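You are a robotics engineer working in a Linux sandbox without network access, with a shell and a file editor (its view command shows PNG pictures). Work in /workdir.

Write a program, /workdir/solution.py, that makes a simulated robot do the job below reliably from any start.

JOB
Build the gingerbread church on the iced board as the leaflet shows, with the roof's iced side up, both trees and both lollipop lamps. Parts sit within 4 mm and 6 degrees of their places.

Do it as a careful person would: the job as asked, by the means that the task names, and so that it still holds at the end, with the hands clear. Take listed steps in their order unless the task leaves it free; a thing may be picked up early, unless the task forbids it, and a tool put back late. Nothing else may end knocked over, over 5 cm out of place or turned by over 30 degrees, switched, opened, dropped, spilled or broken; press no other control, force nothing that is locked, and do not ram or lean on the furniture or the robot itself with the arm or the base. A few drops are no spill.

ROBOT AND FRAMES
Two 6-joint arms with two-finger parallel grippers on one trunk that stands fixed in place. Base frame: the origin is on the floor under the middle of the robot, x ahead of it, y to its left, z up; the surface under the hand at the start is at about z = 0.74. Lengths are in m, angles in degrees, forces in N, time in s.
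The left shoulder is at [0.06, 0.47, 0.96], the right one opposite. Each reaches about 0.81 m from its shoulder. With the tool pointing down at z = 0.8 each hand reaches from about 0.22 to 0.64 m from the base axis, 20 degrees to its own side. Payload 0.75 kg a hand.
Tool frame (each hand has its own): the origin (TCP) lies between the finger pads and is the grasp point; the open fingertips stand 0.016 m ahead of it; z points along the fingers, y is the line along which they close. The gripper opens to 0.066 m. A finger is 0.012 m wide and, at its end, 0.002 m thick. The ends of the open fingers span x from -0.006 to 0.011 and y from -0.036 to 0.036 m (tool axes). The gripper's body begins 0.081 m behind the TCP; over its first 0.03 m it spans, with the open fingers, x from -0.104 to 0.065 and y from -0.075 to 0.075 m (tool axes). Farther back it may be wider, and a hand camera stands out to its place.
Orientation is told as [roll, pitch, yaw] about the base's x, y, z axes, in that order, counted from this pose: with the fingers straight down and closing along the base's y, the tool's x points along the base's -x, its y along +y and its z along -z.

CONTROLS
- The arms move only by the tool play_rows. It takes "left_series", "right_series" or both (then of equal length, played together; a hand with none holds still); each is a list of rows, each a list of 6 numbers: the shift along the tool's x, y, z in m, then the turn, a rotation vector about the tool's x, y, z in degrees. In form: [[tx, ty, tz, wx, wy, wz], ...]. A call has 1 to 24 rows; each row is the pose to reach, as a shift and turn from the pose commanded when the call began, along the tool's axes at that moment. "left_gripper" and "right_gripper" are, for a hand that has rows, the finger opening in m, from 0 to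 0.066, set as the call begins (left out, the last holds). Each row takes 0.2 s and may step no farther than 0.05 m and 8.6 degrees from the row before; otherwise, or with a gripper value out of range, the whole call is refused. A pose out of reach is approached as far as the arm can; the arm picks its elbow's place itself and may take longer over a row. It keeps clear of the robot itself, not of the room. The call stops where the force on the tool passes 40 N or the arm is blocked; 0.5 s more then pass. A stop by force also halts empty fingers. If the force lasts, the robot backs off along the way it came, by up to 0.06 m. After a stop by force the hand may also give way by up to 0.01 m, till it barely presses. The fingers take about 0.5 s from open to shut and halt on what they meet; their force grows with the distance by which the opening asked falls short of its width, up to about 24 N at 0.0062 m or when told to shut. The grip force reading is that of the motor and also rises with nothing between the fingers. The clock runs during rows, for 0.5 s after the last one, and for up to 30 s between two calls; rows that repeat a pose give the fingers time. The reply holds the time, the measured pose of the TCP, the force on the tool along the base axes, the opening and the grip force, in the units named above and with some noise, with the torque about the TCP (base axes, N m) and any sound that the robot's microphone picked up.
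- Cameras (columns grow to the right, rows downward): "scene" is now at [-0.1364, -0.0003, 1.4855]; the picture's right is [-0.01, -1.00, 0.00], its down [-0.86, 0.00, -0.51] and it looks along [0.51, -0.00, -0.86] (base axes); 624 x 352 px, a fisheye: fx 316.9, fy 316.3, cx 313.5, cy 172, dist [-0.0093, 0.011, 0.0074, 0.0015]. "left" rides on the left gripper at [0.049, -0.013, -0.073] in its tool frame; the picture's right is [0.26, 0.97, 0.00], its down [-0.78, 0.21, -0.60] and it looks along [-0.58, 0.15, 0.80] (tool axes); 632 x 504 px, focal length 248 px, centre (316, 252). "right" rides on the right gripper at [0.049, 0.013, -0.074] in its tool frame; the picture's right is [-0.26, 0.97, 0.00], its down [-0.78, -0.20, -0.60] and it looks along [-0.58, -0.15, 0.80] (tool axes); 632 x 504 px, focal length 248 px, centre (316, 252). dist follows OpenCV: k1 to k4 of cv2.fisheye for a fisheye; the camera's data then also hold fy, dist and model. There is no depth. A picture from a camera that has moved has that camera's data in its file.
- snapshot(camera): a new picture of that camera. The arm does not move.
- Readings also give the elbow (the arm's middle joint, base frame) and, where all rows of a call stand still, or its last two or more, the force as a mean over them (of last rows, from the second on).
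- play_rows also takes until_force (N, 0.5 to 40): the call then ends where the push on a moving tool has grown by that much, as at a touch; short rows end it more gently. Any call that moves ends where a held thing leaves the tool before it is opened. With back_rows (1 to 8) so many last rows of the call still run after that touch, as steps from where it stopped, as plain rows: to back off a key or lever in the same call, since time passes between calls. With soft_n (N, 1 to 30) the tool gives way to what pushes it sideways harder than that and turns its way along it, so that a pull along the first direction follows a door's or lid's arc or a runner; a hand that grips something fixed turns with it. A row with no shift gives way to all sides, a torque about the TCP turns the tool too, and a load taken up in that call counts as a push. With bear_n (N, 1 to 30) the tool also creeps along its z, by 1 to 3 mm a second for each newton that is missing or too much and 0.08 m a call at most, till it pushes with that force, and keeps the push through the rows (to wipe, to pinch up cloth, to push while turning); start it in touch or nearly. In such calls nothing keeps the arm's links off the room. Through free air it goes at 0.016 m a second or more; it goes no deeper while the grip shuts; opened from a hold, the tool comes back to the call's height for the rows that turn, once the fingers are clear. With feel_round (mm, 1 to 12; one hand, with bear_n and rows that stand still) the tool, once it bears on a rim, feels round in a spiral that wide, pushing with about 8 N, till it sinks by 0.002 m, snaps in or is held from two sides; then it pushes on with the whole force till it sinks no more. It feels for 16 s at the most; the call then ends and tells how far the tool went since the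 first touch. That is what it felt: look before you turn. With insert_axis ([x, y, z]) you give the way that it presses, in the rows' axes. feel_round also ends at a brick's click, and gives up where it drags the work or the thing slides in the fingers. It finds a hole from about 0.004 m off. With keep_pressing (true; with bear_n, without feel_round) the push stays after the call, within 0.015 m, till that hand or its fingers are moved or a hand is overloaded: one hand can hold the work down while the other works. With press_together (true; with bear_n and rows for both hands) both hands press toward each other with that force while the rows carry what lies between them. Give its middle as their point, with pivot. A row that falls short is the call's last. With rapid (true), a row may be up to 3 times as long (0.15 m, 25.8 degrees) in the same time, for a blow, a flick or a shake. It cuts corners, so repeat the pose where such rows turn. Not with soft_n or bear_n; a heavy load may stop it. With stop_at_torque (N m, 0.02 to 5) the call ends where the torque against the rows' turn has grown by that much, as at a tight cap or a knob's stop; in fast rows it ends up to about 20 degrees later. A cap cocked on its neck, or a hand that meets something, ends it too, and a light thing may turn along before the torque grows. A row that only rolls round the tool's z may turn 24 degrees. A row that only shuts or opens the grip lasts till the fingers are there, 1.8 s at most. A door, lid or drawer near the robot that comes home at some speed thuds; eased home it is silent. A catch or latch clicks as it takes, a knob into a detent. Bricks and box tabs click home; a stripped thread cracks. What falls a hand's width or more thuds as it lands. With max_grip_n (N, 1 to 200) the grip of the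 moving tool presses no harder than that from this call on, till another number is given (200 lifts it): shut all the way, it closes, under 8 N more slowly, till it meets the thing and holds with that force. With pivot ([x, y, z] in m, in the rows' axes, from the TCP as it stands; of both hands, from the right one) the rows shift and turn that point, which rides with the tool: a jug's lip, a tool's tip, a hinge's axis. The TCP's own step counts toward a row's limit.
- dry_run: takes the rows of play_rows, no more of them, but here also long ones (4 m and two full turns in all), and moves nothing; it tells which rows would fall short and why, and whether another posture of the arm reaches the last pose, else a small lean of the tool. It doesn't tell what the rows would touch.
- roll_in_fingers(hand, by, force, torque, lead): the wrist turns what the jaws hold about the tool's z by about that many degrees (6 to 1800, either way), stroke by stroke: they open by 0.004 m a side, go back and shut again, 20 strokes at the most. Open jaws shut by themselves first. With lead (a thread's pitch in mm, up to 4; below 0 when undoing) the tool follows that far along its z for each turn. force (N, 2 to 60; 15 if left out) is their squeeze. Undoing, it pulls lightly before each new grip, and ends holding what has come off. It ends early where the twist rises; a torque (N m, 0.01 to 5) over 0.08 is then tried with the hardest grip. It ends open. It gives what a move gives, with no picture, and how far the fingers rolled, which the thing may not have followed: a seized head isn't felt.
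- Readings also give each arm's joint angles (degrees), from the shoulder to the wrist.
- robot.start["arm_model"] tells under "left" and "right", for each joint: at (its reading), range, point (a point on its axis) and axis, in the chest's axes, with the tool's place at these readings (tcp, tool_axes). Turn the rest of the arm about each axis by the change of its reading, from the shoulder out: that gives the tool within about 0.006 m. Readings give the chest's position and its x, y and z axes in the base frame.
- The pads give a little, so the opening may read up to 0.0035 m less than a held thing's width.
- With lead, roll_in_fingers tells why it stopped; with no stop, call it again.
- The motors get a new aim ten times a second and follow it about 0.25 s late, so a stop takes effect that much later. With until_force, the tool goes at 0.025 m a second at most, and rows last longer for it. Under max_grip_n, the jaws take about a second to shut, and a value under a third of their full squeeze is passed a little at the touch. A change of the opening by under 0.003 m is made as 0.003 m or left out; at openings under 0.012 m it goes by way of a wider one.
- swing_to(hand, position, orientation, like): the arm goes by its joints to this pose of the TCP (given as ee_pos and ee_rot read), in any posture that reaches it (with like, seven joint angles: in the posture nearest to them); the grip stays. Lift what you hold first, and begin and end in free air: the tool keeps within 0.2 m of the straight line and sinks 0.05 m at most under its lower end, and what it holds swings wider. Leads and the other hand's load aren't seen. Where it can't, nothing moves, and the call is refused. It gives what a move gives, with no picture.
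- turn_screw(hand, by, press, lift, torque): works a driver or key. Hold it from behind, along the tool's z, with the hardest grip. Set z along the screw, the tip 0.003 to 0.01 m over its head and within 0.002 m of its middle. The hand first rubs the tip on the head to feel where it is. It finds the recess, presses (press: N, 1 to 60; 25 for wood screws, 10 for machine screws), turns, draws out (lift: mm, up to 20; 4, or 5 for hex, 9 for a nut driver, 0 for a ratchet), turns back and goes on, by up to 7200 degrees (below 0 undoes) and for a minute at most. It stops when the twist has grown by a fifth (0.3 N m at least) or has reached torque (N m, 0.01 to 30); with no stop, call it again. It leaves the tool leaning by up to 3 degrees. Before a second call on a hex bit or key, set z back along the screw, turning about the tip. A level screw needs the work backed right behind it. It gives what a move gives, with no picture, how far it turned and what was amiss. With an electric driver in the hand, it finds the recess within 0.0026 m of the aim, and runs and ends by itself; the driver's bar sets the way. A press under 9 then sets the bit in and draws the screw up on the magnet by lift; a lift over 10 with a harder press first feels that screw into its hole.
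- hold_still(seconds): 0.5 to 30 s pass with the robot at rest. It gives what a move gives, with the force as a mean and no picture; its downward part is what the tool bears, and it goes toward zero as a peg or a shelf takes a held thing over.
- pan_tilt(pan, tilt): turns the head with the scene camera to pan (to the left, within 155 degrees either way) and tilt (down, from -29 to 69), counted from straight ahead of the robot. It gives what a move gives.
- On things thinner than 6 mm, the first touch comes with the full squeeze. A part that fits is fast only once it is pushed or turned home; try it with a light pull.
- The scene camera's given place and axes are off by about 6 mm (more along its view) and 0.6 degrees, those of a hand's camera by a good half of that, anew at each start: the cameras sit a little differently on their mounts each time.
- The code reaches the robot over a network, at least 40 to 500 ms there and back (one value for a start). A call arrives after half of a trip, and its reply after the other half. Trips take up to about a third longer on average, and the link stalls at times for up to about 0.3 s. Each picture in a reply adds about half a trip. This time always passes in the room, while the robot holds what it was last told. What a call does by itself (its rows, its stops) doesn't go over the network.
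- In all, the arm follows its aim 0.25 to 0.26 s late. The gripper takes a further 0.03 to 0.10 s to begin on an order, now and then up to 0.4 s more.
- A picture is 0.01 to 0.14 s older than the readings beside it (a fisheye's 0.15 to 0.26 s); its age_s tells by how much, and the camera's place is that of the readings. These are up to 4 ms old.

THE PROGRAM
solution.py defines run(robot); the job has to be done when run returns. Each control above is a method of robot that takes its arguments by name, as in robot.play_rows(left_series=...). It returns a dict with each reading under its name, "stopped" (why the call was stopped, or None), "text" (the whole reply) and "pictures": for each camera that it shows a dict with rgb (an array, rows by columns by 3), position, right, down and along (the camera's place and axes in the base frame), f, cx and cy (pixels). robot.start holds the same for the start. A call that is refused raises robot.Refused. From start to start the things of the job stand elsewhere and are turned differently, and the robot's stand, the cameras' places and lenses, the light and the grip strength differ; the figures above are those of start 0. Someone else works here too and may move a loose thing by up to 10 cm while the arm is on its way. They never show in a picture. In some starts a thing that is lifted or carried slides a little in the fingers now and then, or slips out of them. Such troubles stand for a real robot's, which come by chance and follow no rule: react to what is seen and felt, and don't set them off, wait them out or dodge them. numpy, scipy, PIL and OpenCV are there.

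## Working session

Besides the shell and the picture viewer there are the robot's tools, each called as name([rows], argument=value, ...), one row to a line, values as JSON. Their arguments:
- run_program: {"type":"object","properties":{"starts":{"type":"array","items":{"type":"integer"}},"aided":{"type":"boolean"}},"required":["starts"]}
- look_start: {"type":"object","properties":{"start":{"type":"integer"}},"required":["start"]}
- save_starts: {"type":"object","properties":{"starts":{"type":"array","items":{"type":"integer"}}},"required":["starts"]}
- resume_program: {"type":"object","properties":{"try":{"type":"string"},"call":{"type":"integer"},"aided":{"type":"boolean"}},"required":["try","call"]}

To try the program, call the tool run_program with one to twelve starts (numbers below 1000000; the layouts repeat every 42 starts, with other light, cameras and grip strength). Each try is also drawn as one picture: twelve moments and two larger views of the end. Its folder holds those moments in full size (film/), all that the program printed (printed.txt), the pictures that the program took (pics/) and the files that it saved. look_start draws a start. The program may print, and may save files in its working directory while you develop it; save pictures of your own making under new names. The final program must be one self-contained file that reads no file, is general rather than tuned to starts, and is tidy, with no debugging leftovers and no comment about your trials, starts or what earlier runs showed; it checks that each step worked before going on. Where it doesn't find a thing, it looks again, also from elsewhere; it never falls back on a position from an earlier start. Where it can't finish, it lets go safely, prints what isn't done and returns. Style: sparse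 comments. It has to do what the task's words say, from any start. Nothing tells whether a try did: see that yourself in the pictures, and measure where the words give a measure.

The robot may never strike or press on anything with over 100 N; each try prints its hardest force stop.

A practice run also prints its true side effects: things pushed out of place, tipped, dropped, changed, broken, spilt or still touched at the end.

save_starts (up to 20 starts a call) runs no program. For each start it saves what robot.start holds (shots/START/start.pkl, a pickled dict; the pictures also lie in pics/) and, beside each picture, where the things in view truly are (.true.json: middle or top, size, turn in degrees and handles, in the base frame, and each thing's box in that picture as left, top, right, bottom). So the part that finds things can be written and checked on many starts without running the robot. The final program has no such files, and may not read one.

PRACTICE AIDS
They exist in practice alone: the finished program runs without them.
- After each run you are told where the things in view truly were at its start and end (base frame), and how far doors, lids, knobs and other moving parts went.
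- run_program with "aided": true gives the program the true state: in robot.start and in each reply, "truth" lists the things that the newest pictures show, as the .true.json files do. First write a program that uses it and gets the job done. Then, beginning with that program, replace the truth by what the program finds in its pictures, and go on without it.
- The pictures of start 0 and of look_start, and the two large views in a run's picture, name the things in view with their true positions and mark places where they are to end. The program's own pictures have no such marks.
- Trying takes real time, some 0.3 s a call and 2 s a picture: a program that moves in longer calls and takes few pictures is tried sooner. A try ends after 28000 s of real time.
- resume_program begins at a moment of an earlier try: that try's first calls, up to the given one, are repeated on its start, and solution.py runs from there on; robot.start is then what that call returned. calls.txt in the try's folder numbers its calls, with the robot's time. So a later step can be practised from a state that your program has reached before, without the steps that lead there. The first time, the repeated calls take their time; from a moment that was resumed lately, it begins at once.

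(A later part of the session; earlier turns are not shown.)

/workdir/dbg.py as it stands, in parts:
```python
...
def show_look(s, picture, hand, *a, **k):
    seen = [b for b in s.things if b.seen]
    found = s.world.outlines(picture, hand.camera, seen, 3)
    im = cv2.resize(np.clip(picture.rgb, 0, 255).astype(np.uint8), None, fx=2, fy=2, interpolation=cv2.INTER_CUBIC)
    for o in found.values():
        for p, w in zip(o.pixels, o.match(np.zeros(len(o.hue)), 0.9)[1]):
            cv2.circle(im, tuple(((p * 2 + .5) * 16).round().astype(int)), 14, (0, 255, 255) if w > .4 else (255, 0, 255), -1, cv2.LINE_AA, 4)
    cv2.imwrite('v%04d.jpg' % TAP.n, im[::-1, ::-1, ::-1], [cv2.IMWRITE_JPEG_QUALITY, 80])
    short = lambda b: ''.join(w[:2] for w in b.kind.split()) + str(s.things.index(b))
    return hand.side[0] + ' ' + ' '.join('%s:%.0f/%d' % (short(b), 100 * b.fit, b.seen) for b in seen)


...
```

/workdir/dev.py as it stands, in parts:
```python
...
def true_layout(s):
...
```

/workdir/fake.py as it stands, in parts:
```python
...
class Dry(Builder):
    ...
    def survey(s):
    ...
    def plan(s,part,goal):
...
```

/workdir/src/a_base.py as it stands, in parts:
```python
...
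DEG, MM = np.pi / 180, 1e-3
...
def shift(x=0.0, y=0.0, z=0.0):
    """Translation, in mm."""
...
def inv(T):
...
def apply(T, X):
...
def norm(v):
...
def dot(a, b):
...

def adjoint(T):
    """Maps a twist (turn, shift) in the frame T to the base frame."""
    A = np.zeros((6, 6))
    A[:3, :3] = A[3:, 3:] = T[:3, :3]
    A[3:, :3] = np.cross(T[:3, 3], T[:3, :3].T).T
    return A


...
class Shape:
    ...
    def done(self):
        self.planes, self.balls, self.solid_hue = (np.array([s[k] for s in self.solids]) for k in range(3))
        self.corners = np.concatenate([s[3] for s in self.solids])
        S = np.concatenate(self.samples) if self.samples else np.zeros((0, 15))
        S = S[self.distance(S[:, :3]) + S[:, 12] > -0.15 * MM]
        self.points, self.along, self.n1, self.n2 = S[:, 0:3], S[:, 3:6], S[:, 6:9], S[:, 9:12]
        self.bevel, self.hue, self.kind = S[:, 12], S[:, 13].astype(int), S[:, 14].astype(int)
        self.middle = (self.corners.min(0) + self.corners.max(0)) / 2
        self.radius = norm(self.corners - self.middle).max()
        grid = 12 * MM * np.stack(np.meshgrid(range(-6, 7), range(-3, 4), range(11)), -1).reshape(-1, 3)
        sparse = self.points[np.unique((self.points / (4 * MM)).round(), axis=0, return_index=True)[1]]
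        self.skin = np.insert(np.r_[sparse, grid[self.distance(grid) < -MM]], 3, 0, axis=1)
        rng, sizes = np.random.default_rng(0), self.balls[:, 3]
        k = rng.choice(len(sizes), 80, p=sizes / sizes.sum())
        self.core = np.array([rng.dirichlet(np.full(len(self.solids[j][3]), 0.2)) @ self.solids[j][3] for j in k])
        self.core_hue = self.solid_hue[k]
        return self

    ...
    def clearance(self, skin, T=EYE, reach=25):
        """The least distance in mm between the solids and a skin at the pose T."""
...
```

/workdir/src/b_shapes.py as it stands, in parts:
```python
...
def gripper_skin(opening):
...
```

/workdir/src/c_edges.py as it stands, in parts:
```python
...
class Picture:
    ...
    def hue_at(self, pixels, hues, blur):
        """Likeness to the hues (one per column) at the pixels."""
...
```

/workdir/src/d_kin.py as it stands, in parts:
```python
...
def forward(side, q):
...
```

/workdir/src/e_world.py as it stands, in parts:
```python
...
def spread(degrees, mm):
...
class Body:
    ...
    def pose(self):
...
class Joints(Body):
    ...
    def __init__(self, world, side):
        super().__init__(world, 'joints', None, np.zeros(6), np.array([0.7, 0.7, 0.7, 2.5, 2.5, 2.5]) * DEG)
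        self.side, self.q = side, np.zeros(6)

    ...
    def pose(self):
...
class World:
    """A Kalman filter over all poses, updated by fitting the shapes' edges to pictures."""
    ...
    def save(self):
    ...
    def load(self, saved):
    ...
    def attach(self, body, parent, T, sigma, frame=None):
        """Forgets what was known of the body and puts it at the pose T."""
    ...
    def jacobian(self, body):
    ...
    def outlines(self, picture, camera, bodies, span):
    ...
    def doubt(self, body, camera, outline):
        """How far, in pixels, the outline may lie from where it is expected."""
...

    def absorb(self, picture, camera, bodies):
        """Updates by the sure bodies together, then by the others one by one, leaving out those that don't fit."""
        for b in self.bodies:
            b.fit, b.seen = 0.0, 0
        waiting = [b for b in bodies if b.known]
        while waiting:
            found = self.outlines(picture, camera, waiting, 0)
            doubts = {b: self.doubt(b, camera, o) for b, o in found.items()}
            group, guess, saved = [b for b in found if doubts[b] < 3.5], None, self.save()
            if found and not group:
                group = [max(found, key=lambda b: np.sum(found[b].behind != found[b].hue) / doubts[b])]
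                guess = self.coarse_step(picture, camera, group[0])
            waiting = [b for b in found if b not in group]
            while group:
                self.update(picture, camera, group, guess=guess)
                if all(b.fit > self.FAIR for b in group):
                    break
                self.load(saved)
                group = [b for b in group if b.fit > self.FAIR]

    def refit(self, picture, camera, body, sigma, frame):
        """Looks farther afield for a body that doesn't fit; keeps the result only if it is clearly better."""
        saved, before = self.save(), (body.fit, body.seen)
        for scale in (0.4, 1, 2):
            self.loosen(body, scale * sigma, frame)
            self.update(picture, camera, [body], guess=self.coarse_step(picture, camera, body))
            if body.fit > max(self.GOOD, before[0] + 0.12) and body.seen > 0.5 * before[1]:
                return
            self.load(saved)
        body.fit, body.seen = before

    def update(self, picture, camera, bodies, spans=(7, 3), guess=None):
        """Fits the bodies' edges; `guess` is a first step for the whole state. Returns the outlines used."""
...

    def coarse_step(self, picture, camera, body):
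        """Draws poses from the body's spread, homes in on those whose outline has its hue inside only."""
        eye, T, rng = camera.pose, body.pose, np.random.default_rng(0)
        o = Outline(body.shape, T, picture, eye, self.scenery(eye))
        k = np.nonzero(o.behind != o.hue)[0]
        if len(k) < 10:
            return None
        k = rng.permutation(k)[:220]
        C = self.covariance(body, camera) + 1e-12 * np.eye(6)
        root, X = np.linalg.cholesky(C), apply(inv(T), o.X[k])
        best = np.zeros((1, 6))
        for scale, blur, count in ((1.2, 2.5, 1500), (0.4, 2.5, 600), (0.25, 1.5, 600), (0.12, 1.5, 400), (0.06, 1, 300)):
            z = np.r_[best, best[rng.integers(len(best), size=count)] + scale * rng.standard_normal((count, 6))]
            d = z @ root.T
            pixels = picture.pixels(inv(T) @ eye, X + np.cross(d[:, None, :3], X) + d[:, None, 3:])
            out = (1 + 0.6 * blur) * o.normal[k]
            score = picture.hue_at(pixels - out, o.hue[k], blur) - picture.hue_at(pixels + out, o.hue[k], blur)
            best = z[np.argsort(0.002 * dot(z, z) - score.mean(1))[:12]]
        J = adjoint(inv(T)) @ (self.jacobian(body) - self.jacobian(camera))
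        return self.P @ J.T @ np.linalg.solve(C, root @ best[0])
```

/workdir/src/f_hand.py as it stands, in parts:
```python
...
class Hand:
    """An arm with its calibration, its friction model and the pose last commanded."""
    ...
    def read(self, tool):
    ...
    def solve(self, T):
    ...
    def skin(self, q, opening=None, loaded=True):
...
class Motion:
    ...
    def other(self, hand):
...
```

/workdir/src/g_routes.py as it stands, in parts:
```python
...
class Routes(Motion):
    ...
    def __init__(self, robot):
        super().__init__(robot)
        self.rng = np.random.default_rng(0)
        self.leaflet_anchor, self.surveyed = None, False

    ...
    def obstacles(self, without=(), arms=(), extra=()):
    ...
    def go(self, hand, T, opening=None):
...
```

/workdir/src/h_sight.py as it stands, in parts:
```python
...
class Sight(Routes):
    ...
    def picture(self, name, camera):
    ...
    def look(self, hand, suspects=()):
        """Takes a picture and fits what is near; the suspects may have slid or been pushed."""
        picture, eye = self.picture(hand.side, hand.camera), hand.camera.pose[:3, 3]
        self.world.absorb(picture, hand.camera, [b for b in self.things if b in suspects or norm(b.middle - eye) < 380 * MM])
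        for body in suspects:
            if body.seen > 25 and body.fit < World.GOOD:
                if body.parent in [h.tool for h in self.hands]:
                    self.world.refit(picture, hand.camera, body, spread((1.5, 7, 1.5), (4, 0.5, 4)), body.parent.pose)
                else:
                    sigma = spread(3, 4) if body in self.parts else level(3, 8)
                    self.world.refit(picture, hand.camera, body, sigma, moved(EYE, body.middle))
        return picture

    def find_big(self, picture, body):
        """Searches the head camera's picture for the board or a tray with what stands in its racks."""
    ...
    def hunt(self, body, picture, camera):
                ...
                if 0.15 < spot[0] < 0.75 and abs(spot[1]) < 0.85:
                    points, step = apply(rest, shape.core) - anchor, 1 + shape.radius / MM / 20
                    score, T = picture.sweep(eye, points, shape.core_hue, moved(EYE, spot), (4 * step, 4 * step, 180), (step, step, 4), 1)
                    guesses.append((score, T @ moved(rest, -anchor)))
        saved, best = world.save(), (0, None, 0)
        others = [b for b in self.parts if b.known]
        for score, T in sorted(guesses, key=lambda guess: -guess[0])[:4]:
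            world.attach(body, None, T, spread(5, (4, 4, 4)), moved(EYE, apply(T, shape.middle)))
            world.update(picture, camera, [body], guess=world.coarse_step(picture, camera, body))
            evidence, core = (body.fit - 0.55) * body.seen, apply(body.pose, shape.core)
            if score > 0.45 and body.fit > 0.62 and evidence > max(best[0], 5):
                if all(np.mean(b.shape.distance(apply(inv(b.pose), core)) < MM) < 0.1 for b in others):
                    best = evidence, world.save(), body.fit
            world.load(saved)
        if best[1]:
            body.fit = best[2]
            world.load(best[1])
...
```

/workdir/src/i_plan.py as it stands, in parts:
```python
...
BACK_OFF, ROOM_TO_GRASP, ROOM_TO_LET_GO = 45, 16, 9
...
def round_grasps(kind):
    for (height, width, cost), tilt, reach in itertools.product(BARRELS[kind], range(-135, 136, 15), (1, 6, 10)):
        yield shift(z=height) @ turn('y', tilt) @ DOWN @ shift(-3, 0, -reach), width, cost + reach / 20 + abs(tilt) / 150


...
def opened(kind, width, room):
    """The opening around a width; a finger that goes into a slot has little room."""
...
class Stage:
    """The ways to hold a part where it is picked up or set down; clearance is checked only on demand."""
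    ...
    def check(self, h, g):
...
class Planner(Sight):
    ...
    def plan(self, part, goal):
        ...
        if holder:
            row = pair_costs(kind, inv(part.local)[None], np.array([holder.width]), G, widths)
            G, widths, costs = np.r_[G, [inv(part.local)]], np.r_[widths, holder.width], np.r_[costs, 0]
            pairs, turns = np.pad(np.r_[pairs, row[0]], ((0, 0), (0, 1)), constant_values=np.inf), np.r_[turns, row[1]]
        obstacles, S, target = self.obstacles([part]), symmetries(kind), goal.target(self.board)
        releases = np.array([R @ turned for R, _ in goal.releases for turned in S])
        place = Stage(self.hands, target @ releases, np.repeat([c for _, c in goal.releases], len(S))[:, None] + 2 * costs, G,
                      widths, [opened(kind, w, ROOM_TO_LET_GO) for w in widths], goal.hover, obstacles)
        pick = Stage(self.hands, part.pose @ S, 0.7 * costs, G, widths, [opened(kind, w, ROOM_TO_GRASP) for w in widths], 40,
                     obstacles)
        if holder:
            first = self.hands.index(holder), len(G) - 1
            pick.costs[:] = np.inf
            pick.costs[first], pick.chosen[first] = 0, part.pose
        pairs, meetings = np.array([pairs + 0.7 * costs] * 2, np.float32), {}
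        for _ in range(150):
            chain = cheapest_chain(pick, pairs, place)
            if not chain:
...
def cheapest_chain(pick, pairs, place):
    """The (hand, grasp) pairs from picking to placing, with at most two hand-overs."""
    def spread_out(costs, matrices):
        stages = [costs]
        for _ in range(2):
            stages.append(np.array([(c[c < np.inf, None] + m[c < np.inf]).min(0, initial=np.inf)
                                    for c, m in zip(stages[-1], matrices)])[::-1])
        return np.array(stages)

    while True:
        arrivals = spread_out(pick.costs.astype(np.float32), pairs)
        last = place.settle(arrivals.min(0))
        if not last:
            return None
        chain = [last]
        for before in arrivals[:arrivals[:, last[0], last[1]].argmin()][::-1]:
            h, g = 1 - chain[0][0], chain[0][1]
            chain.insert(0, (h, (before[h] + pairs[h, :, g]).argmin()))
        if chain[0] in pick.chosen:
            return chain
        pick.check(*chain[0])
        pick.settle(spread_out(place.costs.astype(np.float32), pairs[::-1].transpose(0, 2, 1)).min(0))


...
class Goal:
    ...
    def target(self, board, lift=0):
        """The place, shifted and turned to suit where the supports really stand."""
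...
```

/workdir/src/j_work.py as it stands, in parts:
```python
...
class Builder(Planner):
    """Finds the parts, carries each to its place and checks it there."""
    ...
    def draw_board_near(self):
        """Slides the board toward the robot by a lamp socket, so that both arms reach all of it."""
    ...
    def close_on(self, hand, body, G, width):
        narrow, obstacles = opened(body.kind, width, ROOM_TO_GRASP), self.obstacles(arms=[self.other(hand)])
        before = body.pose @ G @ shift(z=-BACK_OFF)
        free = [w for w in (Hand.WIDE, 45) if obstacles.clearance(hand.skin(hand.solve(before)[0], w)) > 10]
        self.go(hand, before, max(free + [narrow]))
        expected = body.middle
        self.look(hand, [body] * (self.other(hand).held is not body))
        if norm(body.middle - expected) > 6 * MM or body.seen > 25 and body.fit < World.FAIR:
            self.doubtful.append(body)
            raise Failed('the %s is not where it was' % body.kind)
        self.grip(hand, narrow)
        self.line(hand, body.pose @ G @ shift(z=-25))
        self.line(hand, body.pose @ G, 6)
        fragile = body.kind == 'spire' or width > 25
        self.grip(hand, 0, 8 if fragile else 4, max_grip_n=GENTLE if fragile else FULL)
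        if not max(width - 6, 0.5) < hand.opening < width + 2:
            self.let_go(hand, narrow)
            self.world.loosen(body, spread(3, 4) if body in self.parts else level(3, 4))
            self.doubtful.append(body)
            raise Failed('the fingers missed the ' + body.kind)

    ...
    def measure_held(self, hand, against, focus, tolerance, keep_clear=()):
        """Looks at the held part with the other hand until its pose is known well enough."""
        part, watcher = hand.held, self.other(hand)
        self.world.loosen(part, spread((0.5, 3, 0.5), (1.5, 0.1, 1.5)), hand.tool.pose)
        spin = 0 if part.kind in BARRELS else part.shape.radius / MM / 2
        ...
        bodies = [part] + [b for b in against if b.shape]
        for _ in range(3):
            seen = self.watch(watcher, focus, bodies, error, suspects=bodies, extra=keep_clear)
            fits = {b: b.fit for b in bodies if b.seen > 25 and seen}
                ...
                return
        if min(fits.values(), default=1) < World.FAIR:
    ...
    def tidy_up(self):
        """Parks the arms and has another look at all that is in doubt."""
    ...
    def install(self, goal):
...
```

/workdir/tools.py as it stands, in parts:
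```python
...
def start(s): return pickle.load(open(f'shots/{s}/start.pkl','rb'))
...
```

View /workdir/tmp/a.png

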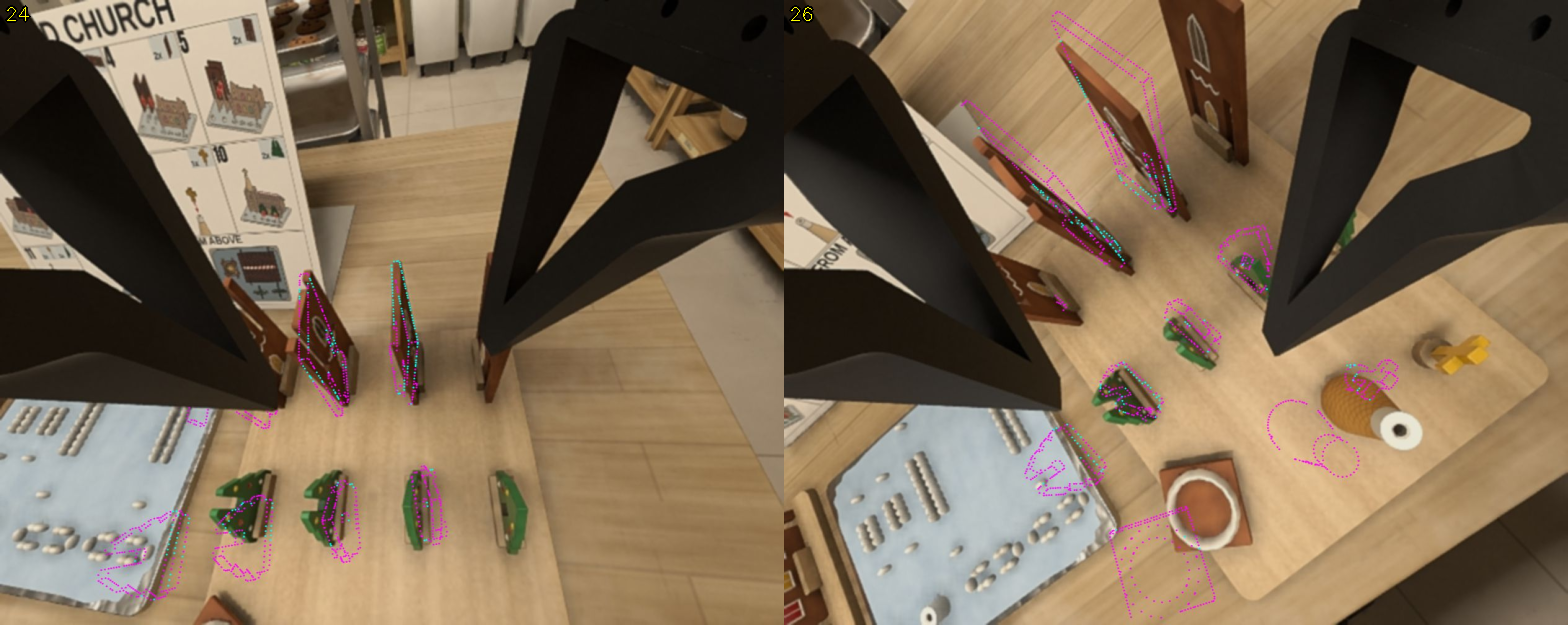

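```bash
cd /workdir && python3 - <<'E'
s=open('src/e_world.py').read()
a=s.index("    def absorb(");b=s.index("    def refit(")
s=s[:a]+'''    def absorb(self, picture, camera, bodies):
        """Updates by the sure bodies first, then by the others, leaving out those that don't fit."""
        for b in self.bodies:
            b.fit, b.seen = 0.0, 0
        waiting = [b for b in bodies if b.known]
        while found := self.outlines(picture, camera, waiting, 0):
            sure, saved = [b for b, o in found.items() if self.doubt(b, camera, o) < 3.5], self.save()
            group, least = (sure, self.FAIR) if sure else (list(found), self.GOOD - 0.05)
            guess = None if sure else self.coarse_step(picture, camera, group)
            while group:
                self.update(picture, camera, group, guess=guess)
                if all(b.fit > least for b in group):
                    break
                self.load(saved)
                group = [b for b in group if b.fit > least]
            waiting = [b for b in found if b not in (sure or group or found)]

    def agreement(self):
        """How well the last picture fitted as a whole."""
        return sum(b.fit * b.seen for b in self.bodies) / (sum(b.seen for b in self.bodies) + 10)

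'''+s[b:]
a=s.index("    def coarse_step(")
s=s[:a]+'''    def coarse_step(self, picture, camera, bodies):
        """Draws states from the spread and homes in on those in which the outlines have their hues inside only."""
        found, rng = self.outlines(picture, camera, bodies, 0), np.random.default_rng(0)
        samples = [(b, o, k) for b, o in found.items() for k in np.nonzero(o.behind != o.hue)[0]]
        if len(samples) < 10:
            return None
        samples = [samples[k] for k in rng.choice(len(samples), 260, p=share([len(o.hue) ** -0.5 for _, o, _ in samples]))]
        X, normal, hue = (np.array([getattr(o, name)[k] for _, o, k in samples]) for name in ('X', 'normal', 'hue'))
        values, vectors = np.linalg.eigh(self.P)
        root = vectors * np.sqrt(np.maximum(values, 0))
        twists = {b: ((self.jacobian(b) - self.jacobian(camera)) @ root).T for b in found}
        moves = np.concatenate([np.cross(twists[b][:, :3], o.X[k]) + twists[b][:, 3:] for b, o, k in samples], axis=1)
        modes = np.linalg.eigh(moves @ moves.T)[1][:, -min(6 * len(found), 9):].T
        moves, best = (modes @ moves).astype(np.float32), np.zeros((1, len(modes)))
        wide = int(np.clip(max(self.doubt(b, camera, o) for b, o in found.items()) / 5, 2.5, 6))
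        for scale, blur, count in ((1.2, wide + 0.5, 700 * wide), (0.4, wide + 0.5, 400 * wide), (0.25, 2.5, 800),
                                   (0.15, 1.5, 600), (0.08, 1.5, 400), (0.05, 1, 300)):
            z = np.r_[best, best[rng.integers(len(best), size=count)] + scale * rng.standard_normal((count, len(modes)))]
            pixels, out = picture.pixels(camera.pose, X + (z @ moves).reshape(len(z), -1, 3)), (1 + 0.6 * blur) * normal
            score = picture.hue_at(pixels - out, hue, blur) - picture.hue_at(pixels + out, hue, blur)
            best = z[np.argsort(0.002 * dot(z, z) - score.mean(1))[:12]]
        return root @ (best[0] @ modes)
'''
s=s.replace("self.coarse_step(picture, camera, body))","self.coarse_step(picture, camera, [body]))")
s=s.replace("np.array([0.7, 0.7, 0.7, 2.5, 2.5, 2.5]) * DEG","np.repeat([0.9, 3.5], 3) * DEG")
open('src/e_world.py','w').write(s)
s=open('src/h_sight.py').read()
s=s.replace("world.coarse_step(picture, camera, body)","world.coarse_step(picture, camera, [body])")
open('src/h_sight.py','w').write(s)
s=open('src/a_base.py').read()
s=s.replace("def adjoint(T):","def share(weights):\n    return np.divide(weights, np.sum(weights))\n\n\ndef adjoint(T):").replace("""        rng, sizes = np.random.default_rng(0), self.balls[:, 3]
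        k = rng.choice(len(sizes), 80, p=sizes / sizes.sum())""","""        rng = np.random.default_rng(0)
        k = rng.choice(len(self.balls), 80, p=share(self.balls[:, 3]))""")
open('src/a_base.py','w').write(s)
E
cat > t3.py <<'E'
from dev import *
class R:
    def __init__(s,n): s.start=start(n)
    def snapshot(s,camera): return s.start
    def pan_tilt(s,**k): pass
for n in map(int,sys.argv[1:]):
    B=Builder(R(n));pic=B.picture('scene',B.head);ok=[B.find_big(pic,b) for b in (*B.trays,B.board)]
    out=[]
    for h in B.hands:
        saved=B.world.save();t=time.time()
        p=B.picture(h.side,h.camera);B.world.absorb(p,h.camera,B.things)
        out.append('%s %.2f n=%d %s %.1fs'%(h.side[0],B.world.agreement(),sum(b.seen for b in B.things),(h.joints.local/DEG)[3:].round(1),time.time()-t));B.world.load(saved)
    print(n,ok.count(True),*out,flush=True)
E
cat tmp/f3.txt | tail -n +10; timeout 500 python3 t3.py $(seq 0 49)
```

```text
21 bx 0.405->0.350 by 0.13 L L L L RL RL RL RL L L L L(7) L RL R R FAILED no way to carry the lollipop calls 393 rows 4355 50s
22 bx 0.466->0.350 by -0.02 L LR L L R R R R L L R L R R R noview R L L R R calls 407 rows 4361 55s
0 3 l 0.71 n=1358 [ 4.7 -0.1  1.3] 1.7s r 0.67 n=1031 [-1.  -2.5 -5.8] 1.8s
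1 3 l 0.65 n=1430 [-1.4  1.6 -1. ] 1.3s r 0.66 n=1220 [-1.2  1.4 -1.3] 1.0s
2 3 l 0.59 n=841 [-1.4  1.2 -0.1] 1.5s r 0.70 n=1195 [-3.   1.2 -2. ] 1.4s
3 3 l 0.72 n=1843 [-3.   1.5 -3.7] 2.0s r 0.70 n=1372 [-0.6  2.3 -1. ] 2.1s
4 3 l 0.67 n=1477 [ 5.  -2.8  2.9] 1.5s r 0.70 n=1071 [-1.1  1.6  2.9] 1.3s
5 3 l 0.67 n=1761 [ 0.4  1.2 -2.2] 1.9s r 0.74 n=1366 [1.  0.6 3.2] 1.3s
6 3 l 0.68 n=1269 [0.  1.4 0.2] 1.1s r 0.60 n=1153 [-0.4  1.8  0.2] 1.5s
7 3 l 0.71 n=2079 [-1.6  0.8 -0.2] 2.3s r 0.64 n=1260 [-0.8  1.4 -2.5] 0.9s
8 3 l 0.70 n=1393 [-1.2  0.  -1.1] 1.5s r 0.68 n=1034 [2.6 0.7 0. ] 1.0s
9 3 l 0.64 n=1675 [ 1.7 -2.5 -1.5] 1.3s r 0.67 n=1554 [-0.6 -0.8  1.1] 0.8s
10 3 l 0.68 n=1809 [-1.   2.5  0.9] 1.4s r 0.71 n=1215 [-1.1  1.9  0.6] 1.0s
11 3 l 0.69 n=1291 [ 2.2 -0.7 -0.4] 2.2s r 0.66 n=1186 [-1.2  0.5 -0. ] 1.9s
12 3 l 0.74 n=1428 [ 4.9 -1.1 -2.7] 2.2s r 0.71 n=1539 [-0.5  1.4 -1.8] 1.4s
13 3 l 0.57 n=921 [-4.2 -0.2 -0.8] 2.1s r 0.65 n=1175 [-0.2 -2.3 -0.5] 1.1s
14 3 l 0.64 n=1361 [2.9 1.8 2.4] 2.3s r 0.73 n=1525 [-3.6  0.   0.6] 2.6s
15 3 l 0.65 n=1520 [ 0.2 -0.5  0.1] 1.7s r 0.73 n=1664 [-3.4  1.4 -0.9] 1.3s
16 3 l 0.69 n=2102 [ 1.9 -1.   1.4] 1.5s r 0.73 n=1310 [-2.6 -1.5 -1. ] 0.8s
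17 3 l 0.66 n=1642 [-3.3  2.3 -4.6] 2.8s r 0.73 n=1587 [-0.  -1.7  0.6] 1.2s
18 3 l 0.71 n=1620 [-1.5 -0.6 -0.3] 1.5s r 0.68 n=1472 [1.9 3.6 0.7] 1.2s
19 3 l 0.72 n=1902 [ 0.1 -1.5  4.1] 2.0s r 0.72 n=1294 [ 2.5  3.9 -1.3] 1.2s
20 3 l 0.69 n=1537 [-0.6  4.4  0.9] 1.5s r 0.67 n=1001 [ 0.8 -1.3 -2.3] 1.1s
21 3 l 0.76 n=1498 [-1.7 -1.6 -0.7] 1.6s r 0.61 n=1259 [ 2.7  2.1 -0.2] 1.3s
22 3 l 0.61 n=1627 [ 0.5 -5.2  2.2] 2.6s r 0.66 n=1708 [3.  1.8 4.9] 2.2s
23 3 l 0.69 n=1560 [-0.2  0.3 -2.4] 3.1s r 0.66 n=1264 [-4.2 -0.2 -2.4] 1.2s
24 3 l 0.69 n=1416 [-1.3  0.7 -0.9] 1.0s r 0.69 n=1081 [ 1.   0.9 -1.5] 1.1s
25 3 l 0.71 n=1438 [-5.2 -0.9  0.4] 2.9s r 0.70 n=1576 [1.5 1.4 2.5] 1.2s
26 3 l 0.64 n=1236 [-0.7 -1.9  1.4] 1.7s r 0.71 n=1465 [-0.9 -0.2 -1.8] 1.1s
27 3 l 0.62 n=1230 [-0.6 -1.5 -1.1] 1.9s r 0.61 n=1062 [-1.9 -1.2 -3.1] 1.1s
28 3 l 0.69 n=1346 [ 1.8  0.8 -3.3] 1.7s r 0.68 n=1150 [-1.3  3.8  1.9] 1.1s
29 3 l 0.66 n=1273 [-0.4 -0.8 -1.3] 1.4s r 0.56 n=987 [-1.1 -0.3 -1. ] 1.2s
30 3 l 0.74 n=1711 [-3.5  0.2 -0.3] 1.5s r 0.73 n=1558 [-1.8 -1.2  1.2] 1.0s
31 3 l 0.71 n=1751 [-0.3 -1.6  1.4] 1.5s r 0.71 n=1570 [-1.9 -0.1  0.7] 0.9s
32 3 l 0.65 n=1959 [-0.4  0.8 -2.2] 1.6s r 0.69 n=1331 [ 0.7 -0.9 -1.5] 1.5s
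33 3 l 0.68 n=2013 [-3.  -1.2 -3.3] 1.1s r 0.69 n=1661 [-1.3  1.3  2.5] 1.1s
34 3 l 0.68 n=1340 [-0.7 -0.9  0.1] 1.0s r 0.60 n=1032 [5.1 0.2 0.8] 1.1s
35 3 l 0.72 n=2170 [-2.1 -1.7  1.1] 1.8s r 0.73 n=1596 [-2.6  1.1  0.2] 1.8s
36 3 l 0.69 n=1784 [3.7 0.6 1.7] 2.6s r 0.72 n=1293 [-3.  -0.7  0.4] 1.4s
37 3 l 0.70 n=1205 [ 0.8 -1.   0.9] 1.3s r 0.65 n=1316 [-1.8  0.3 -0.5] 1.3s
38 3 l 0.71 n=1480 [ 0.4 -1.1 -1.6] 1.8s r 0.69 n=1221 [1.2 0.3 0.3] 1.9s
39 3 l 0.64 n=1560 [-2.2 -1.3 -1.7] 1.8s r 0.68 n=1273 [ 1.4 -0.5 -1.2] 0.9s
40 3 l 0.70 n=1516 [-1.  -1.2 -4.1] 2.1s r 0.65 n=1177 [-2.9 -0.8 -2.6] 1.9s
41 3 l 0.70 n=1320 [-3.6 -0.2 -2.8] 1.5s r 0.67 n=1131 [ 0.9  1.5 -1.5] 1.9s
42 3 l 0.67 n=1378 [ 4.5 -0.4  0.7] 1.1s r 0.60 n=951 [-0.5 -2.4 -7.4] 2.0s
43 3 l 0.71 n=1506 [-1.3  2.4 -0.6] 1.2s r 0.69 n=1290 [-1.6  1.9 -0.3] 0.8s
44 3 l 0.68 n=975 [-0.8  0.2  0.4] 2.1s r 0.64 n=1133 [-2.7  2.  -2.4] 1.2s
45 3 l 0.72 n=1856 [-3.1  1.7 -3.7] 2.2s r 0.67 n=1353 [-0.7  2.3 -0. ] 1.7s
46 3 l 0.67 n=1342 [ 5.1 -2.5  2.7] 1.9s r 0.66 n=926 [-1.6  0.9  2.6] 1.0s
47 3 l 0.72 n=1405 [ 0.8  0.9 -1.2] 1.6s r 0.71 n=1438 [ 1.3 -0.3  3.7] 0.9s
48 3 l 0.66 n=1284 [-0.7  2.2  0.5] 1.3s r 0.71 n=1055 [-0.   2.2 -1.1] 1.6s
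49 3 l 0.68 n=1848 [-1.9  0.3  0.2] 0.9s r 0.70 n=1331 [-0.8  0.5 -2.3] 1.6s
```

```bash
cd /workdir && python3 - <<'E'
s=open('src/h_sight.py').read()
s=s.replace("""        self.world.absorb(picture, hand.camera, [b for b in self.things if b in suspects or norm(b.middle - eye) < 380 * MM])
""","""        saved = self.world.save()
        self.world.absorb(picture, hand.camera, [b for b in self.things if b in suspects or norm(b.middle - eye) < 380 * MM])
        if not self.surveyed and self.world.agreement() < World.GOOD - 0.05:
            self.world.load(saved)
            return None
""")
open('src/h_sight.py','w').write(s)
s=open('dbg.py').read()
s=s.replace("    seen = [b for b in s.things if b.seen]\n","    if picture is None:\n        return 'REJECTED %.2f' % s.world.agreement()\n    seen = [b for b in s.things if b.seen]\n")
open('dbg.py','w').write(s)
E
cat tmp/f3.txt | tail -n +10; ps aux | grep fake | head -3; python3 - <<'E'
import pickle,numpy as np
import sys
sys.path.insert(0,'/workdir')
from dev import *
L=pickle.load(open('/workdir/tmp/loose.pkl','rb'))
for n in range(42):
    T=true_layout(n)['left tray']
    print(n,(T[:2,3]*1000).round(),[( (apply(inv(T),apply(P,np.array([0,0,.058])))*1000).round().tolist(), P[:3,2].round(1).tolist()) for P in L[n]])
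E
```

```text
21 bx 0.405->0.350 by 0.13 L L L L RL RL RL RL L L L L(7) L RL R R FAILED no way to carry the lollipop calls 393 rows 4355 50s
22 bx 0.466->0.350 by -0.02 L LR L L R R R R L L R L R R R noview R L L R R calls 407 rows 4361 55s
23 bx 0.505->0.388 by 0.23 L L L L L RL RL RL L L L L(7) L L L R LRL LRL RL RL calls 527 rows 5892 56s
24 bx 0.455->0.350 by 0.08 L L L L RL RL RL RL L L RL L(8) R R R R FAILED no way to carry the lollipop calls 391 rows 4374 41s
25 bx 0.392->0.350 by 0.03 L L L L R RL RL R L L R L(7) R RL R R L L R R calls 445 rows 4923 54s
26 bx 0.474->0.350 by -0.02 L LR L L R R R R L L R L R R R R L LRL R R calls 430 rows 4612 48s
29 bx 0.547->0.388 by 0.03 L LR L L R RL RL RL L L R L R R R R FAILED no way to carry the lollipop calls 373 rows 4128 37s
30 bx 0.405->0.350 by 0.08 L L L L RL RL FAILED no free way for the right arm calls 141 rows 1440 13s
31 bx 0.444->0.350 by 0.03 L L L L R RL RL RL L L R L(5) R R R R L L R R calls 440 rows 4831 41s
32 bx 0.360->0.360 by 0.10 L L L L R R RL RL L L L L(6) R RL L FAILED no way to carry the lower tree half calls 342 rows 3820 32s
agent     4597  0.0  0.0   4320  2668 ?        S    02:15   0:00 grep fake
0 [560. 230.] [([-240.0, 287.0, 1.0], [0.6, 0.8, 0.1])]
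1 [510. 330.] [([-155.0, 29.0, 9.0], [1.0, -0.2, 0.1])]
2 [560. 230.] [([-110.0, 8.0, 9.0], [0.3, 0.9, 0.1])]
3 [460. 230.] [([-201.0, -33.0, 1.0], [-0.3, -0.9, 0.1]), ([-113.0, -31.0, 1.0], [0.2, -1.0, 0.1])]
4 [560. 280.] [([-153.0, 37.0, 9.0], [1.0, 0.1, 0.1])]
5 [460. 330.] [([-184.0, -26.0, 9.0], [-0.6, -0.8, 0.1]), ([-212.0, 5.0, 58.0], [0.0, 0.0, 1.0])]
6 [560. 230.] [([-226.0, -75.0, 1.0], [0.7, -0.7, 0.1]), ([-201.0, 102.0, 9.0], [-1.0, -0.1, 0.1])]
7 [460. 330.] [([-108.0, -5.0, 9.0], [0.5, 0.9, 0.1]), ([-172.0, 33.0, 9.0], [0.3, 1.0, 0.1])]
8 [560. 230.] [([-191.0, 30.0, 9.0], [1.0, -0.1, 0.1]), ([-236.0, -8.0, 9.0], [-1.0, 0.2, 0.1])]
9 [460. 230.] [([-115.0, -8.0, 9.0], [-1.0, 0.0, 0.1])]
10 [510. 330.] [([-200.0, -32.0, 1.0], [-0.5, -0.8, 0.1]), ([-226.0, -15.0, 9.0], [-0.2, 1.0, 0.1])]
11 [560. 130.] [([-197.0, 84.0, 9.0], [-0.8, -0.6, 0.1])]
12 [460. 330.] []
13 [560. 230.] [([-245.0, -25.0, 9.0], [-1.0, -0.2, 0.1])]
14 [510. 180.] [([-171.0, -62.0, 1.0], [-1.0, -0.2, 0.1])]
15 [510. 280.] [([-225.0, 28.0, 9.0], [-1.0, -0.3, 0.1])]
16 [460. 130.] [([-143.0, 2.0, 58.0], [0.0, 0.0, 1.0])]
17 [460. 430.] [([-191.0, -14.0, 9.0], [0.9, 0.4, 0.1]), ([-91.0, -22.0, 9.0], [0.3, -1.0, 0.1])]
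18 [460. 330.] [([-118.0, -42.0, 1.0], [-0.2, -1.0, 0.1])]
19 [460. 330.] [([-162.0, 37.0, 9.0], [1.0, -0.1, 0.1]), ([-119.0, -46.0, 1.0], [-0.3, -0.9, 0.1])]
20 [510. 330.] [([-201.0, 27.0, 9.0], [1.0, -0.3, 0.1])]
21 [460. 330.] [([-189.0, -23.0, 9.0], [-0.9, -0.3, 0.1])]
22 [510. 180.] [([-201.0, 22.0, 9.0], [-0.2, 1.0, 0.1])]
23 [560. 430.] [([-165.0, 7.0, 9.0], [-0.1, 1.0, 0.1]), ([-113.0, -6.0, 9.0], [0.3, 0.9, 0.1])]
24 [510. 280.] [([-203.0, -21.0, 9.0], [0.7, 0.7, 0.1]), ([-97.0, 15.0, 9.0], [0.8, 0.6, 0.1])]
25 [460. 230.] [([-116.0, 22.0, 9.0], [-0.2, 1.0, 0.1]), ([-143.0, 1.0, 58.0], [0.0, 0.0, 1.0])]
26 [510. 180.] [([-236.0, 30.0, 9.0], [-1.0, 0.2, 0.1])]
27 [560. 280.] [([-170.0, 2.0, 9.0], [0.9, 0.4, 0.1])]
28 [510. 230.] [([-200.0, -20.0, 9.0], [0.5, 0.9, 0.1]), ([-163.0, -31.0, 1.0], [0.0, -1.0, 0.1])]
29 [560. 230.] [([-123.0, -8.0, 9.0], [0.9, 0.5, 0.1])]
30 [460. 280.] [([-205.0, -40.0, 1.0], [-1.0, 0.2, 0.1]), ([-185.0, 24.0, 9.0], [-0.5, 0.9, 0.1])]
31 [510. 230.] [([-180.0, 41.0, 9.0], [-0.3, 0.9, 0.1]), ([-125.0, 21.0, 9.0], [0.3, 1.0, 0.1])]
32 [460. 330.] [([-192.0, -20.0, 9.0], [0.8, 0.5, 0.1]), ([-191.0, 40.0, 9.0], [-0.9, 0.4, 0.1])]
33 [460. 230.] [([-161.0, 37.0, 9.0], [0.5, 0.9, 0.1])]
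34 [560. 230.] [([-157.0, 107.0, 9.0], [1.0, -0.2, 0.1]), ([-128.0, -24.0, 9.0], [1.0, 0.3, 0.1])]
35 [460. 330.] [([-99.0, -10.0, 9.0], [1.0, 0.2, 0.1])]
36 [460. 430.] [([-173.0, 91.0, 9.0], [0.9, -0.4, 0.1]), ([-210.0, 5.0, 58.0], [0.0, 0.0, 1.0])]
37 [560. 230.] [([-101.0, 13.0, 9.0], [0.4, 0.9, 0.1])]
38 [560. 330.] [([-157.0, -23.0, 9.0], [1.0, -0.0, 0.1]), ([-125.0, -17.0, 9.0], [0.7, 0.7, 0.1])]
39 [510. 380.] [([-202.0, -20.0, 9.0], [-0.6, -0.8, 0.1])]
40 [510. 280.] [([-185.0, 6.0, 9.0], [-0.9, 0.4, 0.1]), ([-208.0, 0.0, 58.0], [0.0, 0.0, 1.0])]
41 [560. 280.] [([-169.0, -12.0, 9.0], [0.3, 0.9, 0.1])]
```

```bash
cd /workdir && pkill -f fake.py; cat > t4.py <<'E'
from fake import *
STAGES=[]
_init=Stage.__init__
def init(s,*a): _init(s,*a);STAGES.append(s)
Stage.__init__=init
def setup(n,upto):
    B=Dry(n);B.survey();B.draw_board_near()
    for g in B.goals[:upto]:
        p=min([p for p in B.parts if p.kind==g.kind and p not in [x.part for x in B.goals]],key=lambda p:norm(p.middle-B.board.middle))
        B.world.attach(p,B.board,B.board.pose@g.at,spread(.1,.1));g.part=p
    return B
if __name__=='__main__':
  for a in sys.argv[1:]:
    n,k=map(int,a.split(':'));B=setup(n,k);g=B.goals[k]
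    for p in [p for p in B.parts if p.kind==g.kind and p not in [x.part for x in B.goals]]:
        try: r=[h[0].side[0] for h in B.plan(p,g)[0]]
        except Failed as e: r=str(e)
        place,pick=STAGES[-2:];out=[]
        for st in (pick,place):
            reach=np.isfinite(st.options.min(1)).sum(1)
            for h in (0,1):
                for gi in np.nonzero(np.isfinite(st.options[h].min(0)))[0]: st.check(h,gi)
            out.append('%s->%s'%(reach,np.isfinite(st.costs).sum(1)))
        print(n,k,g.kind,(p.middle*1000).round(),p.pose[:3,2].round(1),'goal',(g.target(B.board)[:3,3]*1000).round(),r,'pick',out[0],'place',out[1],flush=True)
E
timeout 280 python3 t4.py 1:17 3:16 5:16 6:16 10:16 14:16 15:17 > tmp/a1.txt & timeout 280 python3 t4.py 16:16 17:17 20:17 21:16 24:16 28:17 29:16 18:15 19:15 32:15 > tmp/a2.txt; wait; cat tmp/a1.txt tmp/a2.txt
```

```text
1 17 lollipop [333. 364. 754.] [ 1.  -0.2  0.1] goal [283. 232. 750.] no way to carry the lollipop pick [176   0]->[0 0] place [105   4]->[26  0]
3 16 lollipop [266. 219. 746.] [-0.3 -0.9  0.1] goal [283.  81. 750.] no way to carry the lollipop pick [182   9]->[0 0] place [105  93]->[17 15]
3 16 lollipop [343. 222. 746.] [ 0.2 -1.   0.1] goal [283.  81. 750.] no way to carry the lollipop pick [175   0]->[0 0] place [105  93]->[17 15]
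5 16 lollipop [290. 323. 754.] [-0.6 -0.8  0.1] goal [429.  90. 750.] no way to carry the lollipop pick [185   0]->[0 0] place [106  73]->[22  3]
5 16 lollipop [248. 335. 782.] [0. 0. 1.] goal [429.  90. 750.] ['l'] pick [97  0]->[27  0] place [106  73]->[22  3]
6 16 lollipop [317. 171. 746.] [ 0.7 -0.7  0.1] goal [364.  91. 750.] no way to carry the lollipop pick [170  24]->[0 0] place [106  83]->[31 20]
6 16 lollipop [382. 335. 754.] [-1.  -0.1  0.1] goal [364.  91. 750.] ['l'] pick [185   0]->[7 0] place [106  83]->[31 20]
10 16 lollipop [322. 318. 746.] [-0.5 -0.8  0.1] goal [312. 190. 750.] no way to carry the lollipop pick [185   0]->[0 0] place [106  35]->[20  3]
10 16 lollipop [289. 292. 754.] [-0.2  1.   0.1] goal [312. 190. 750.] no way to carry the lollipop pick [185   0]->[0 0] place [106  35]->[20  3]
14 16 lollipop [362. 123. 746.] [-1.  -0.2  0.1] goal [282.  25. 750.] no way to carry the lollipop pick [176  69]->[0 0] place [106 104]->[11 15]
14 16 lollipop [365. 180. 782.] [0. 0. 1.] goal [282.  25. 750.] ['l'] pick [105  20]->[30  0] place [106 104]->[11 15]
15 17 lollipop [307. 314. 754.] [-1.  -0.3  0.1] goal [285. 187. 750.] no way to carry the lollipop pick [185   0]->[0 0] place [105  54]->[26  0]
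16 16 lollipop [317. 132. 782.] [0. 0. 1.] goal [285.  -9. 750.] no way to carry the lollipop pick [102  74]->[0 0] place [106 103]->[12 14]
16 16 lollipop [315. 130. 782.] [0. 0. 1.] goal [285.  -9. 750.] no way to carry the lollipop pick [104  75]->[0 0] place [106 103]->[12 14]
17 17 lollipop [247. 407. 754.] [0.9 0.4 0.1] goal [276. 333. 750.] no way to carry the lollipop pick [185   0]->[0 0] place [100   0]->[27  0]
20 17 lollipop [286. 363. 754.] [ 1.  -0.3  0.1] goal [264.  47. 750.] no way to carry the lollipop pick [182   0]->[0 0] place [103 102]->[15 30]
21 16 lollipop [293. 314. 754.] [-0.9 -0.3  0.1] goal [283. 181. 750.] no way to carry the lollipop pick [185   0]->[0 0] place [103  62]->[17  8]
21 16 lollipop [315. 330. 782.] [0. 0. 1.] goal [283. 181. 750.] ['l'] pick [102   0]->[30  0] place [103  62]->[17  8]
24 16 lollipop [291. 242. 754.] [0.7 0.7 0.1] goal [283. 131. 750.] no way to carry the lollipop pick [185   0]->[0 0] place [107  84]->[17 11]
24 16 lollipop [394. 281. 754.] [0.8 0.6 0.1] goal [283. 131. 750.] ['l'] pick [178   0]->[8 0] place [107  84]->[17 11]
28 17 lollipop [347. 222. 746.] [ 0.  -1.   0.1] goal [280. 139. 750.] no way to carry the lollipop pick [176   0]->[0 0] place [105  77]->[26  3]
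29 16 lollipop [417. 210. 754.] [0.9 0.5 0.1] goal [321.  79. 750.] no way to carry the lollipop pick [176   0]->[0 0] place [106  90]->[25 15]
29 16 lollipop [415. 230. 782.] [0. 0. 1.] goal [321.  79. 750.] ['l'] pick [105   0]->[30  0] place [106  90]->[25 15]
18 15 lower tree half [ 379. -141.  779.] [0. 0. 1.] goal [248. 191. 750.] no way to carry the lower tree half pick [  8 207]->[ 0 81] place [204   8]->[20  0]
19 15 lower tree half [ 396. -129.  779.] [0. 0. 1.] goal [248. 179. 750.] no way to carry the lower tree half pick [  8 213]->[ 0 80] place [201  12]->[20  0]
32 15 lower tree half [ 380. -136.  779.] [0. 0. 1.] goal [255. 160. 750.] no way to carry the lower tree half pick [  8 209]->[ 0 82] place [196  12]->[20  0]
```

```bash
cd /workdir && cat > t5.py <<'E'
from t4 import *
import traceback
for a in sys.argv[1:]:
    n,k=map(int,a.split(':'));B=setup(n,k);g=B.goals[k]
    ro=B.route
    def route(hand,goal,margin):
        r=ro(hand,goal,margin)
        if r is None:
            o=B.obstacles([hand.held],[B.other(hand)]);o2=B.obstacles([hand.held])
            print('noroute',hand.side,margin,'ends',[round(x.clearance(hand.skin(q)),1) for x in (o,o2) for q in (hand.q,goal)],(hand.q/DEG).round(),(goal/DEG).round(),hand.opening,forward(hand.side,goal)[:3,3]*1000)
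        return r
    B.route=route
    try: B.tidy_up();B.install(g);print(n,k,B.notes)
    except Failed: print(traceback.format_exc()[-900:])
E
python3 t5.py 12:6 30:6
```

```text
12 6 ['RL']
30 6 ['RL']
```

```bash
cd /workdir && cat > t5.py <<'E'
from t4 import *
import traceback
for a in sys.argv[1:]:
    n,k=map(int,a.split(':'));B=setup(n,0)
    ro=B.route
    def route(hand,goal,margin):
        r=ro(hand,goal,margin)
        if r is None:
            o=B.obstacles([hand.held],[B.other(hand)]);o2=B.obstacles([hand.held])
            print('noroute',hand.side,margin,'ends',[round(x.clearance(hand.skin(q)),1) for x in (o,o2) for q in (hand.q,goal)],(hand.q/DEG).round(),(goal/DEG).round(),hand.opening,forward(hand.side,goal)[:3,3]*1000)
        return r
    B.route=route
    try:
        for g in B.goals[:k+1]: B.tidy_up();B.install(g)
        print(n,k,B.notes)
    except Failed: print(traceback.format_exc()[-900:])
E
python3 t5.py 12:6 30:6
```

```text
noroute right 22 ends [np.float64(25.0), np.float64(19.9), np.float64(25.0), np.float64(19.9)] [ 4. -9. 98. -0. 91.  4.] [ 63.  35.  96. -62.  45. -73.] 66 [408.31 -72.   836.61]
12 6 ['L', 'L', 'L', 'L', 'RL', 'RL', 'RL']
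noroute right 22 ends [np.float64(25.0), np.float64(18.9), np.float64(25.0), np.float64(25.0)] [ 4. -9. 98.  0. 91.  4.] [ 83.  42.  50. -34.  88. -77.] 66 [239.26  60.15 965.67]
30 6 ['L', 'L', 'L', 'L', 'RL', 'RL', 'RL']
```

```bash
cd /workdir && python3 - <<'E'
s=open('src/i_plan.py').read()
s=s.replace("range(-135, 136, 15), (1, 6, 10))","range(-135, 136, 15), (1, 6, 10, 12.5))").replace("cost + reach / 20 + abs(tilt) / 150","cost + (reach / 11) ** 3 / 2 + abs(tilt) / 150")
s=s.replace("[opened(kind, w, ROOM_TO_GRASP) for w in widths], 40,\n                     obstacles)","[opened(kind, w, ROOM_TO_LET_GO) for w in widths], 40,\n                     obstacles)")
s=s.replace("with at most two hand-overs","with at most three hand-overs").replace("        for _ in range(2):\n            stages.append","        for _ in range(3):\n            stages.append")
open('src/i_plan.py','w').write(s)
s=open('src/j_work.py').read()
old=s[s.index("        narrow, obstacles = opened("):s.index("        expected = body.middle")]
new='''        before, around = body.pose @ G @ shift(z=-BACK_OFF), self.obstacles([body], [self.other(hand)])
        narrow = max((opened(body.kind, width, room) for room in (ROOM_TO_GRASP, 12, ROOM_TO_LET_GO)),
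                     key=lambda w: w / 10 + around.clearance(gripper_skin(w), body.pose @ G, 4))
        obstacles = self.obstacles(arms=[self.other(hand)])
        free = [w for w in (Hand.WIDE, 45) if obstacles.clearance(hand.skin(hand.solve(before)[0], w)) > 10]
        self.go(hand, before, max(free + [narrow]))
'''
s=s.replace(old,new)
open('src/j_work.py','w').write(s)
E
python3 mk.py; (timeout 500 python3 t4.py 1:17 3:16 5:16 6:16 10:16 14:16 15:17 17:17 20:17 21:16 24:16 28:17 29:16 18:15 19:15 32:15 > tmp/a2.txt 2>&1 &)
```

```text
(no output)
```

run_program(starts=[0], aided=true)

```text
start 0: the program ran to its end; ended at 516 s after 201 calls; force stops 0; side effects: none; picture: runs/025_start0/film.png
truly, at the start (base frame, m): iced cake board middle [0.511, 0.036, 0.751], turned -91.0 degrees; gingerbread gable middle [0.56, 0.43, 0.804], turned 0.0 degrees; nave wall middle [0.56, 0.296, 0.781], turned 0.0 degrees; roof panel middle [0.39, 0.43, 0.785], turned 0.0 degrees; tower wall middle [0.594, -0.174, 0.81], turned 2.0 degrees; tower wall middle [0.598, -0.308, 0.81], turned 2.0 degrees; cookie tree half middle [0.479, -0.178, 0.779], turned 2.0 degrees; cookie tree half middle [0.483, -0.312, 0.785], turned 2.0 degrees; lollipop middle [0.306, 0.5, 0.746], turned 135.0 degrees; gingerbread gable middle [0.56, 0.364, 0.804], turned 0.0 degrees; nave wall middle [0.56, 0.23, 0.781], turned 0.0 degrees; roof panel middle [0.39, 0.364, 0.785], turned 0.0 degrees; tower wall middle [0.596, -0.24, 0.81], turned 2.0 degrees; tower wall middle [0.6, -0.374, 0.81], turned 2.0 degrees; cookie tree half middle [0.481, -0.244, 0.779], turned 2.0 degrees; cookie tree half middle [0.486, -0.378, 0.785], turned 2.0 degrees
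truly, at the end (base frame, m): iced cake board middle [0.406, 0.048, 0.751], turned -83.0 degrees; gingerbread gable middle [0.448, -0.051, 0.806], turned -172.0 degrees; nave wall middle [0.402, 0.001, 0.783], turned -84.0 degrees; roof panel middle [0.39, 0.43, 0.785], turned 0.0 degrees; tower wall middle [0.594, -0.174, 0.81], turned 2.0 degrees; tower wall middle [0.598, -0.308, 0.81], turned 2.0 degrees; cookie tree half middle [0.479, -0.178, 0.779], turned 2.0 degrees; cookie tree half middle [0.483, -0.312, 0.785], turned 2.0 degrees; lollipop middle [0.306, 0.5, 0.746], turned 135.0 degrees; gingerbread gable middle [0.435, 0.061, 0.806], turned -173.0 degrees; nave wall middle [0.482, 0.01, 0.783], turned -84.0 degrees; roof panel middle [0.39, 0.364, 0.785], turned 0.0 degrees; tower wall middle [0.596, -0.24, 0.81], turned 2.0 degrees; tower wall middle [0.6, -0.374, 0.81], turned 2.0 degrees; cookie tree half middle [0.481, -0.244, 0.779], turned 2.0 degrees; cookie tree half middle [0.486, -0.378, 0.785], turned 2.0 degrees
Trying again: the gable is not where it was
Trying again: the gable is not where it was
Trying again: the gable is not where it was
Traceback (most recent call last):
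  File "solution.py", line 1962, in run
    builder.build()
    ~~~~~~~~~~~~~^^
  File "solution.py", line 1783, in build
    raise Failed('the %s could not be put in its place' % goal.kind)
<run_path>.Failed: the gable could not be put in its place

calls 201 real 275 s cpu 83
```

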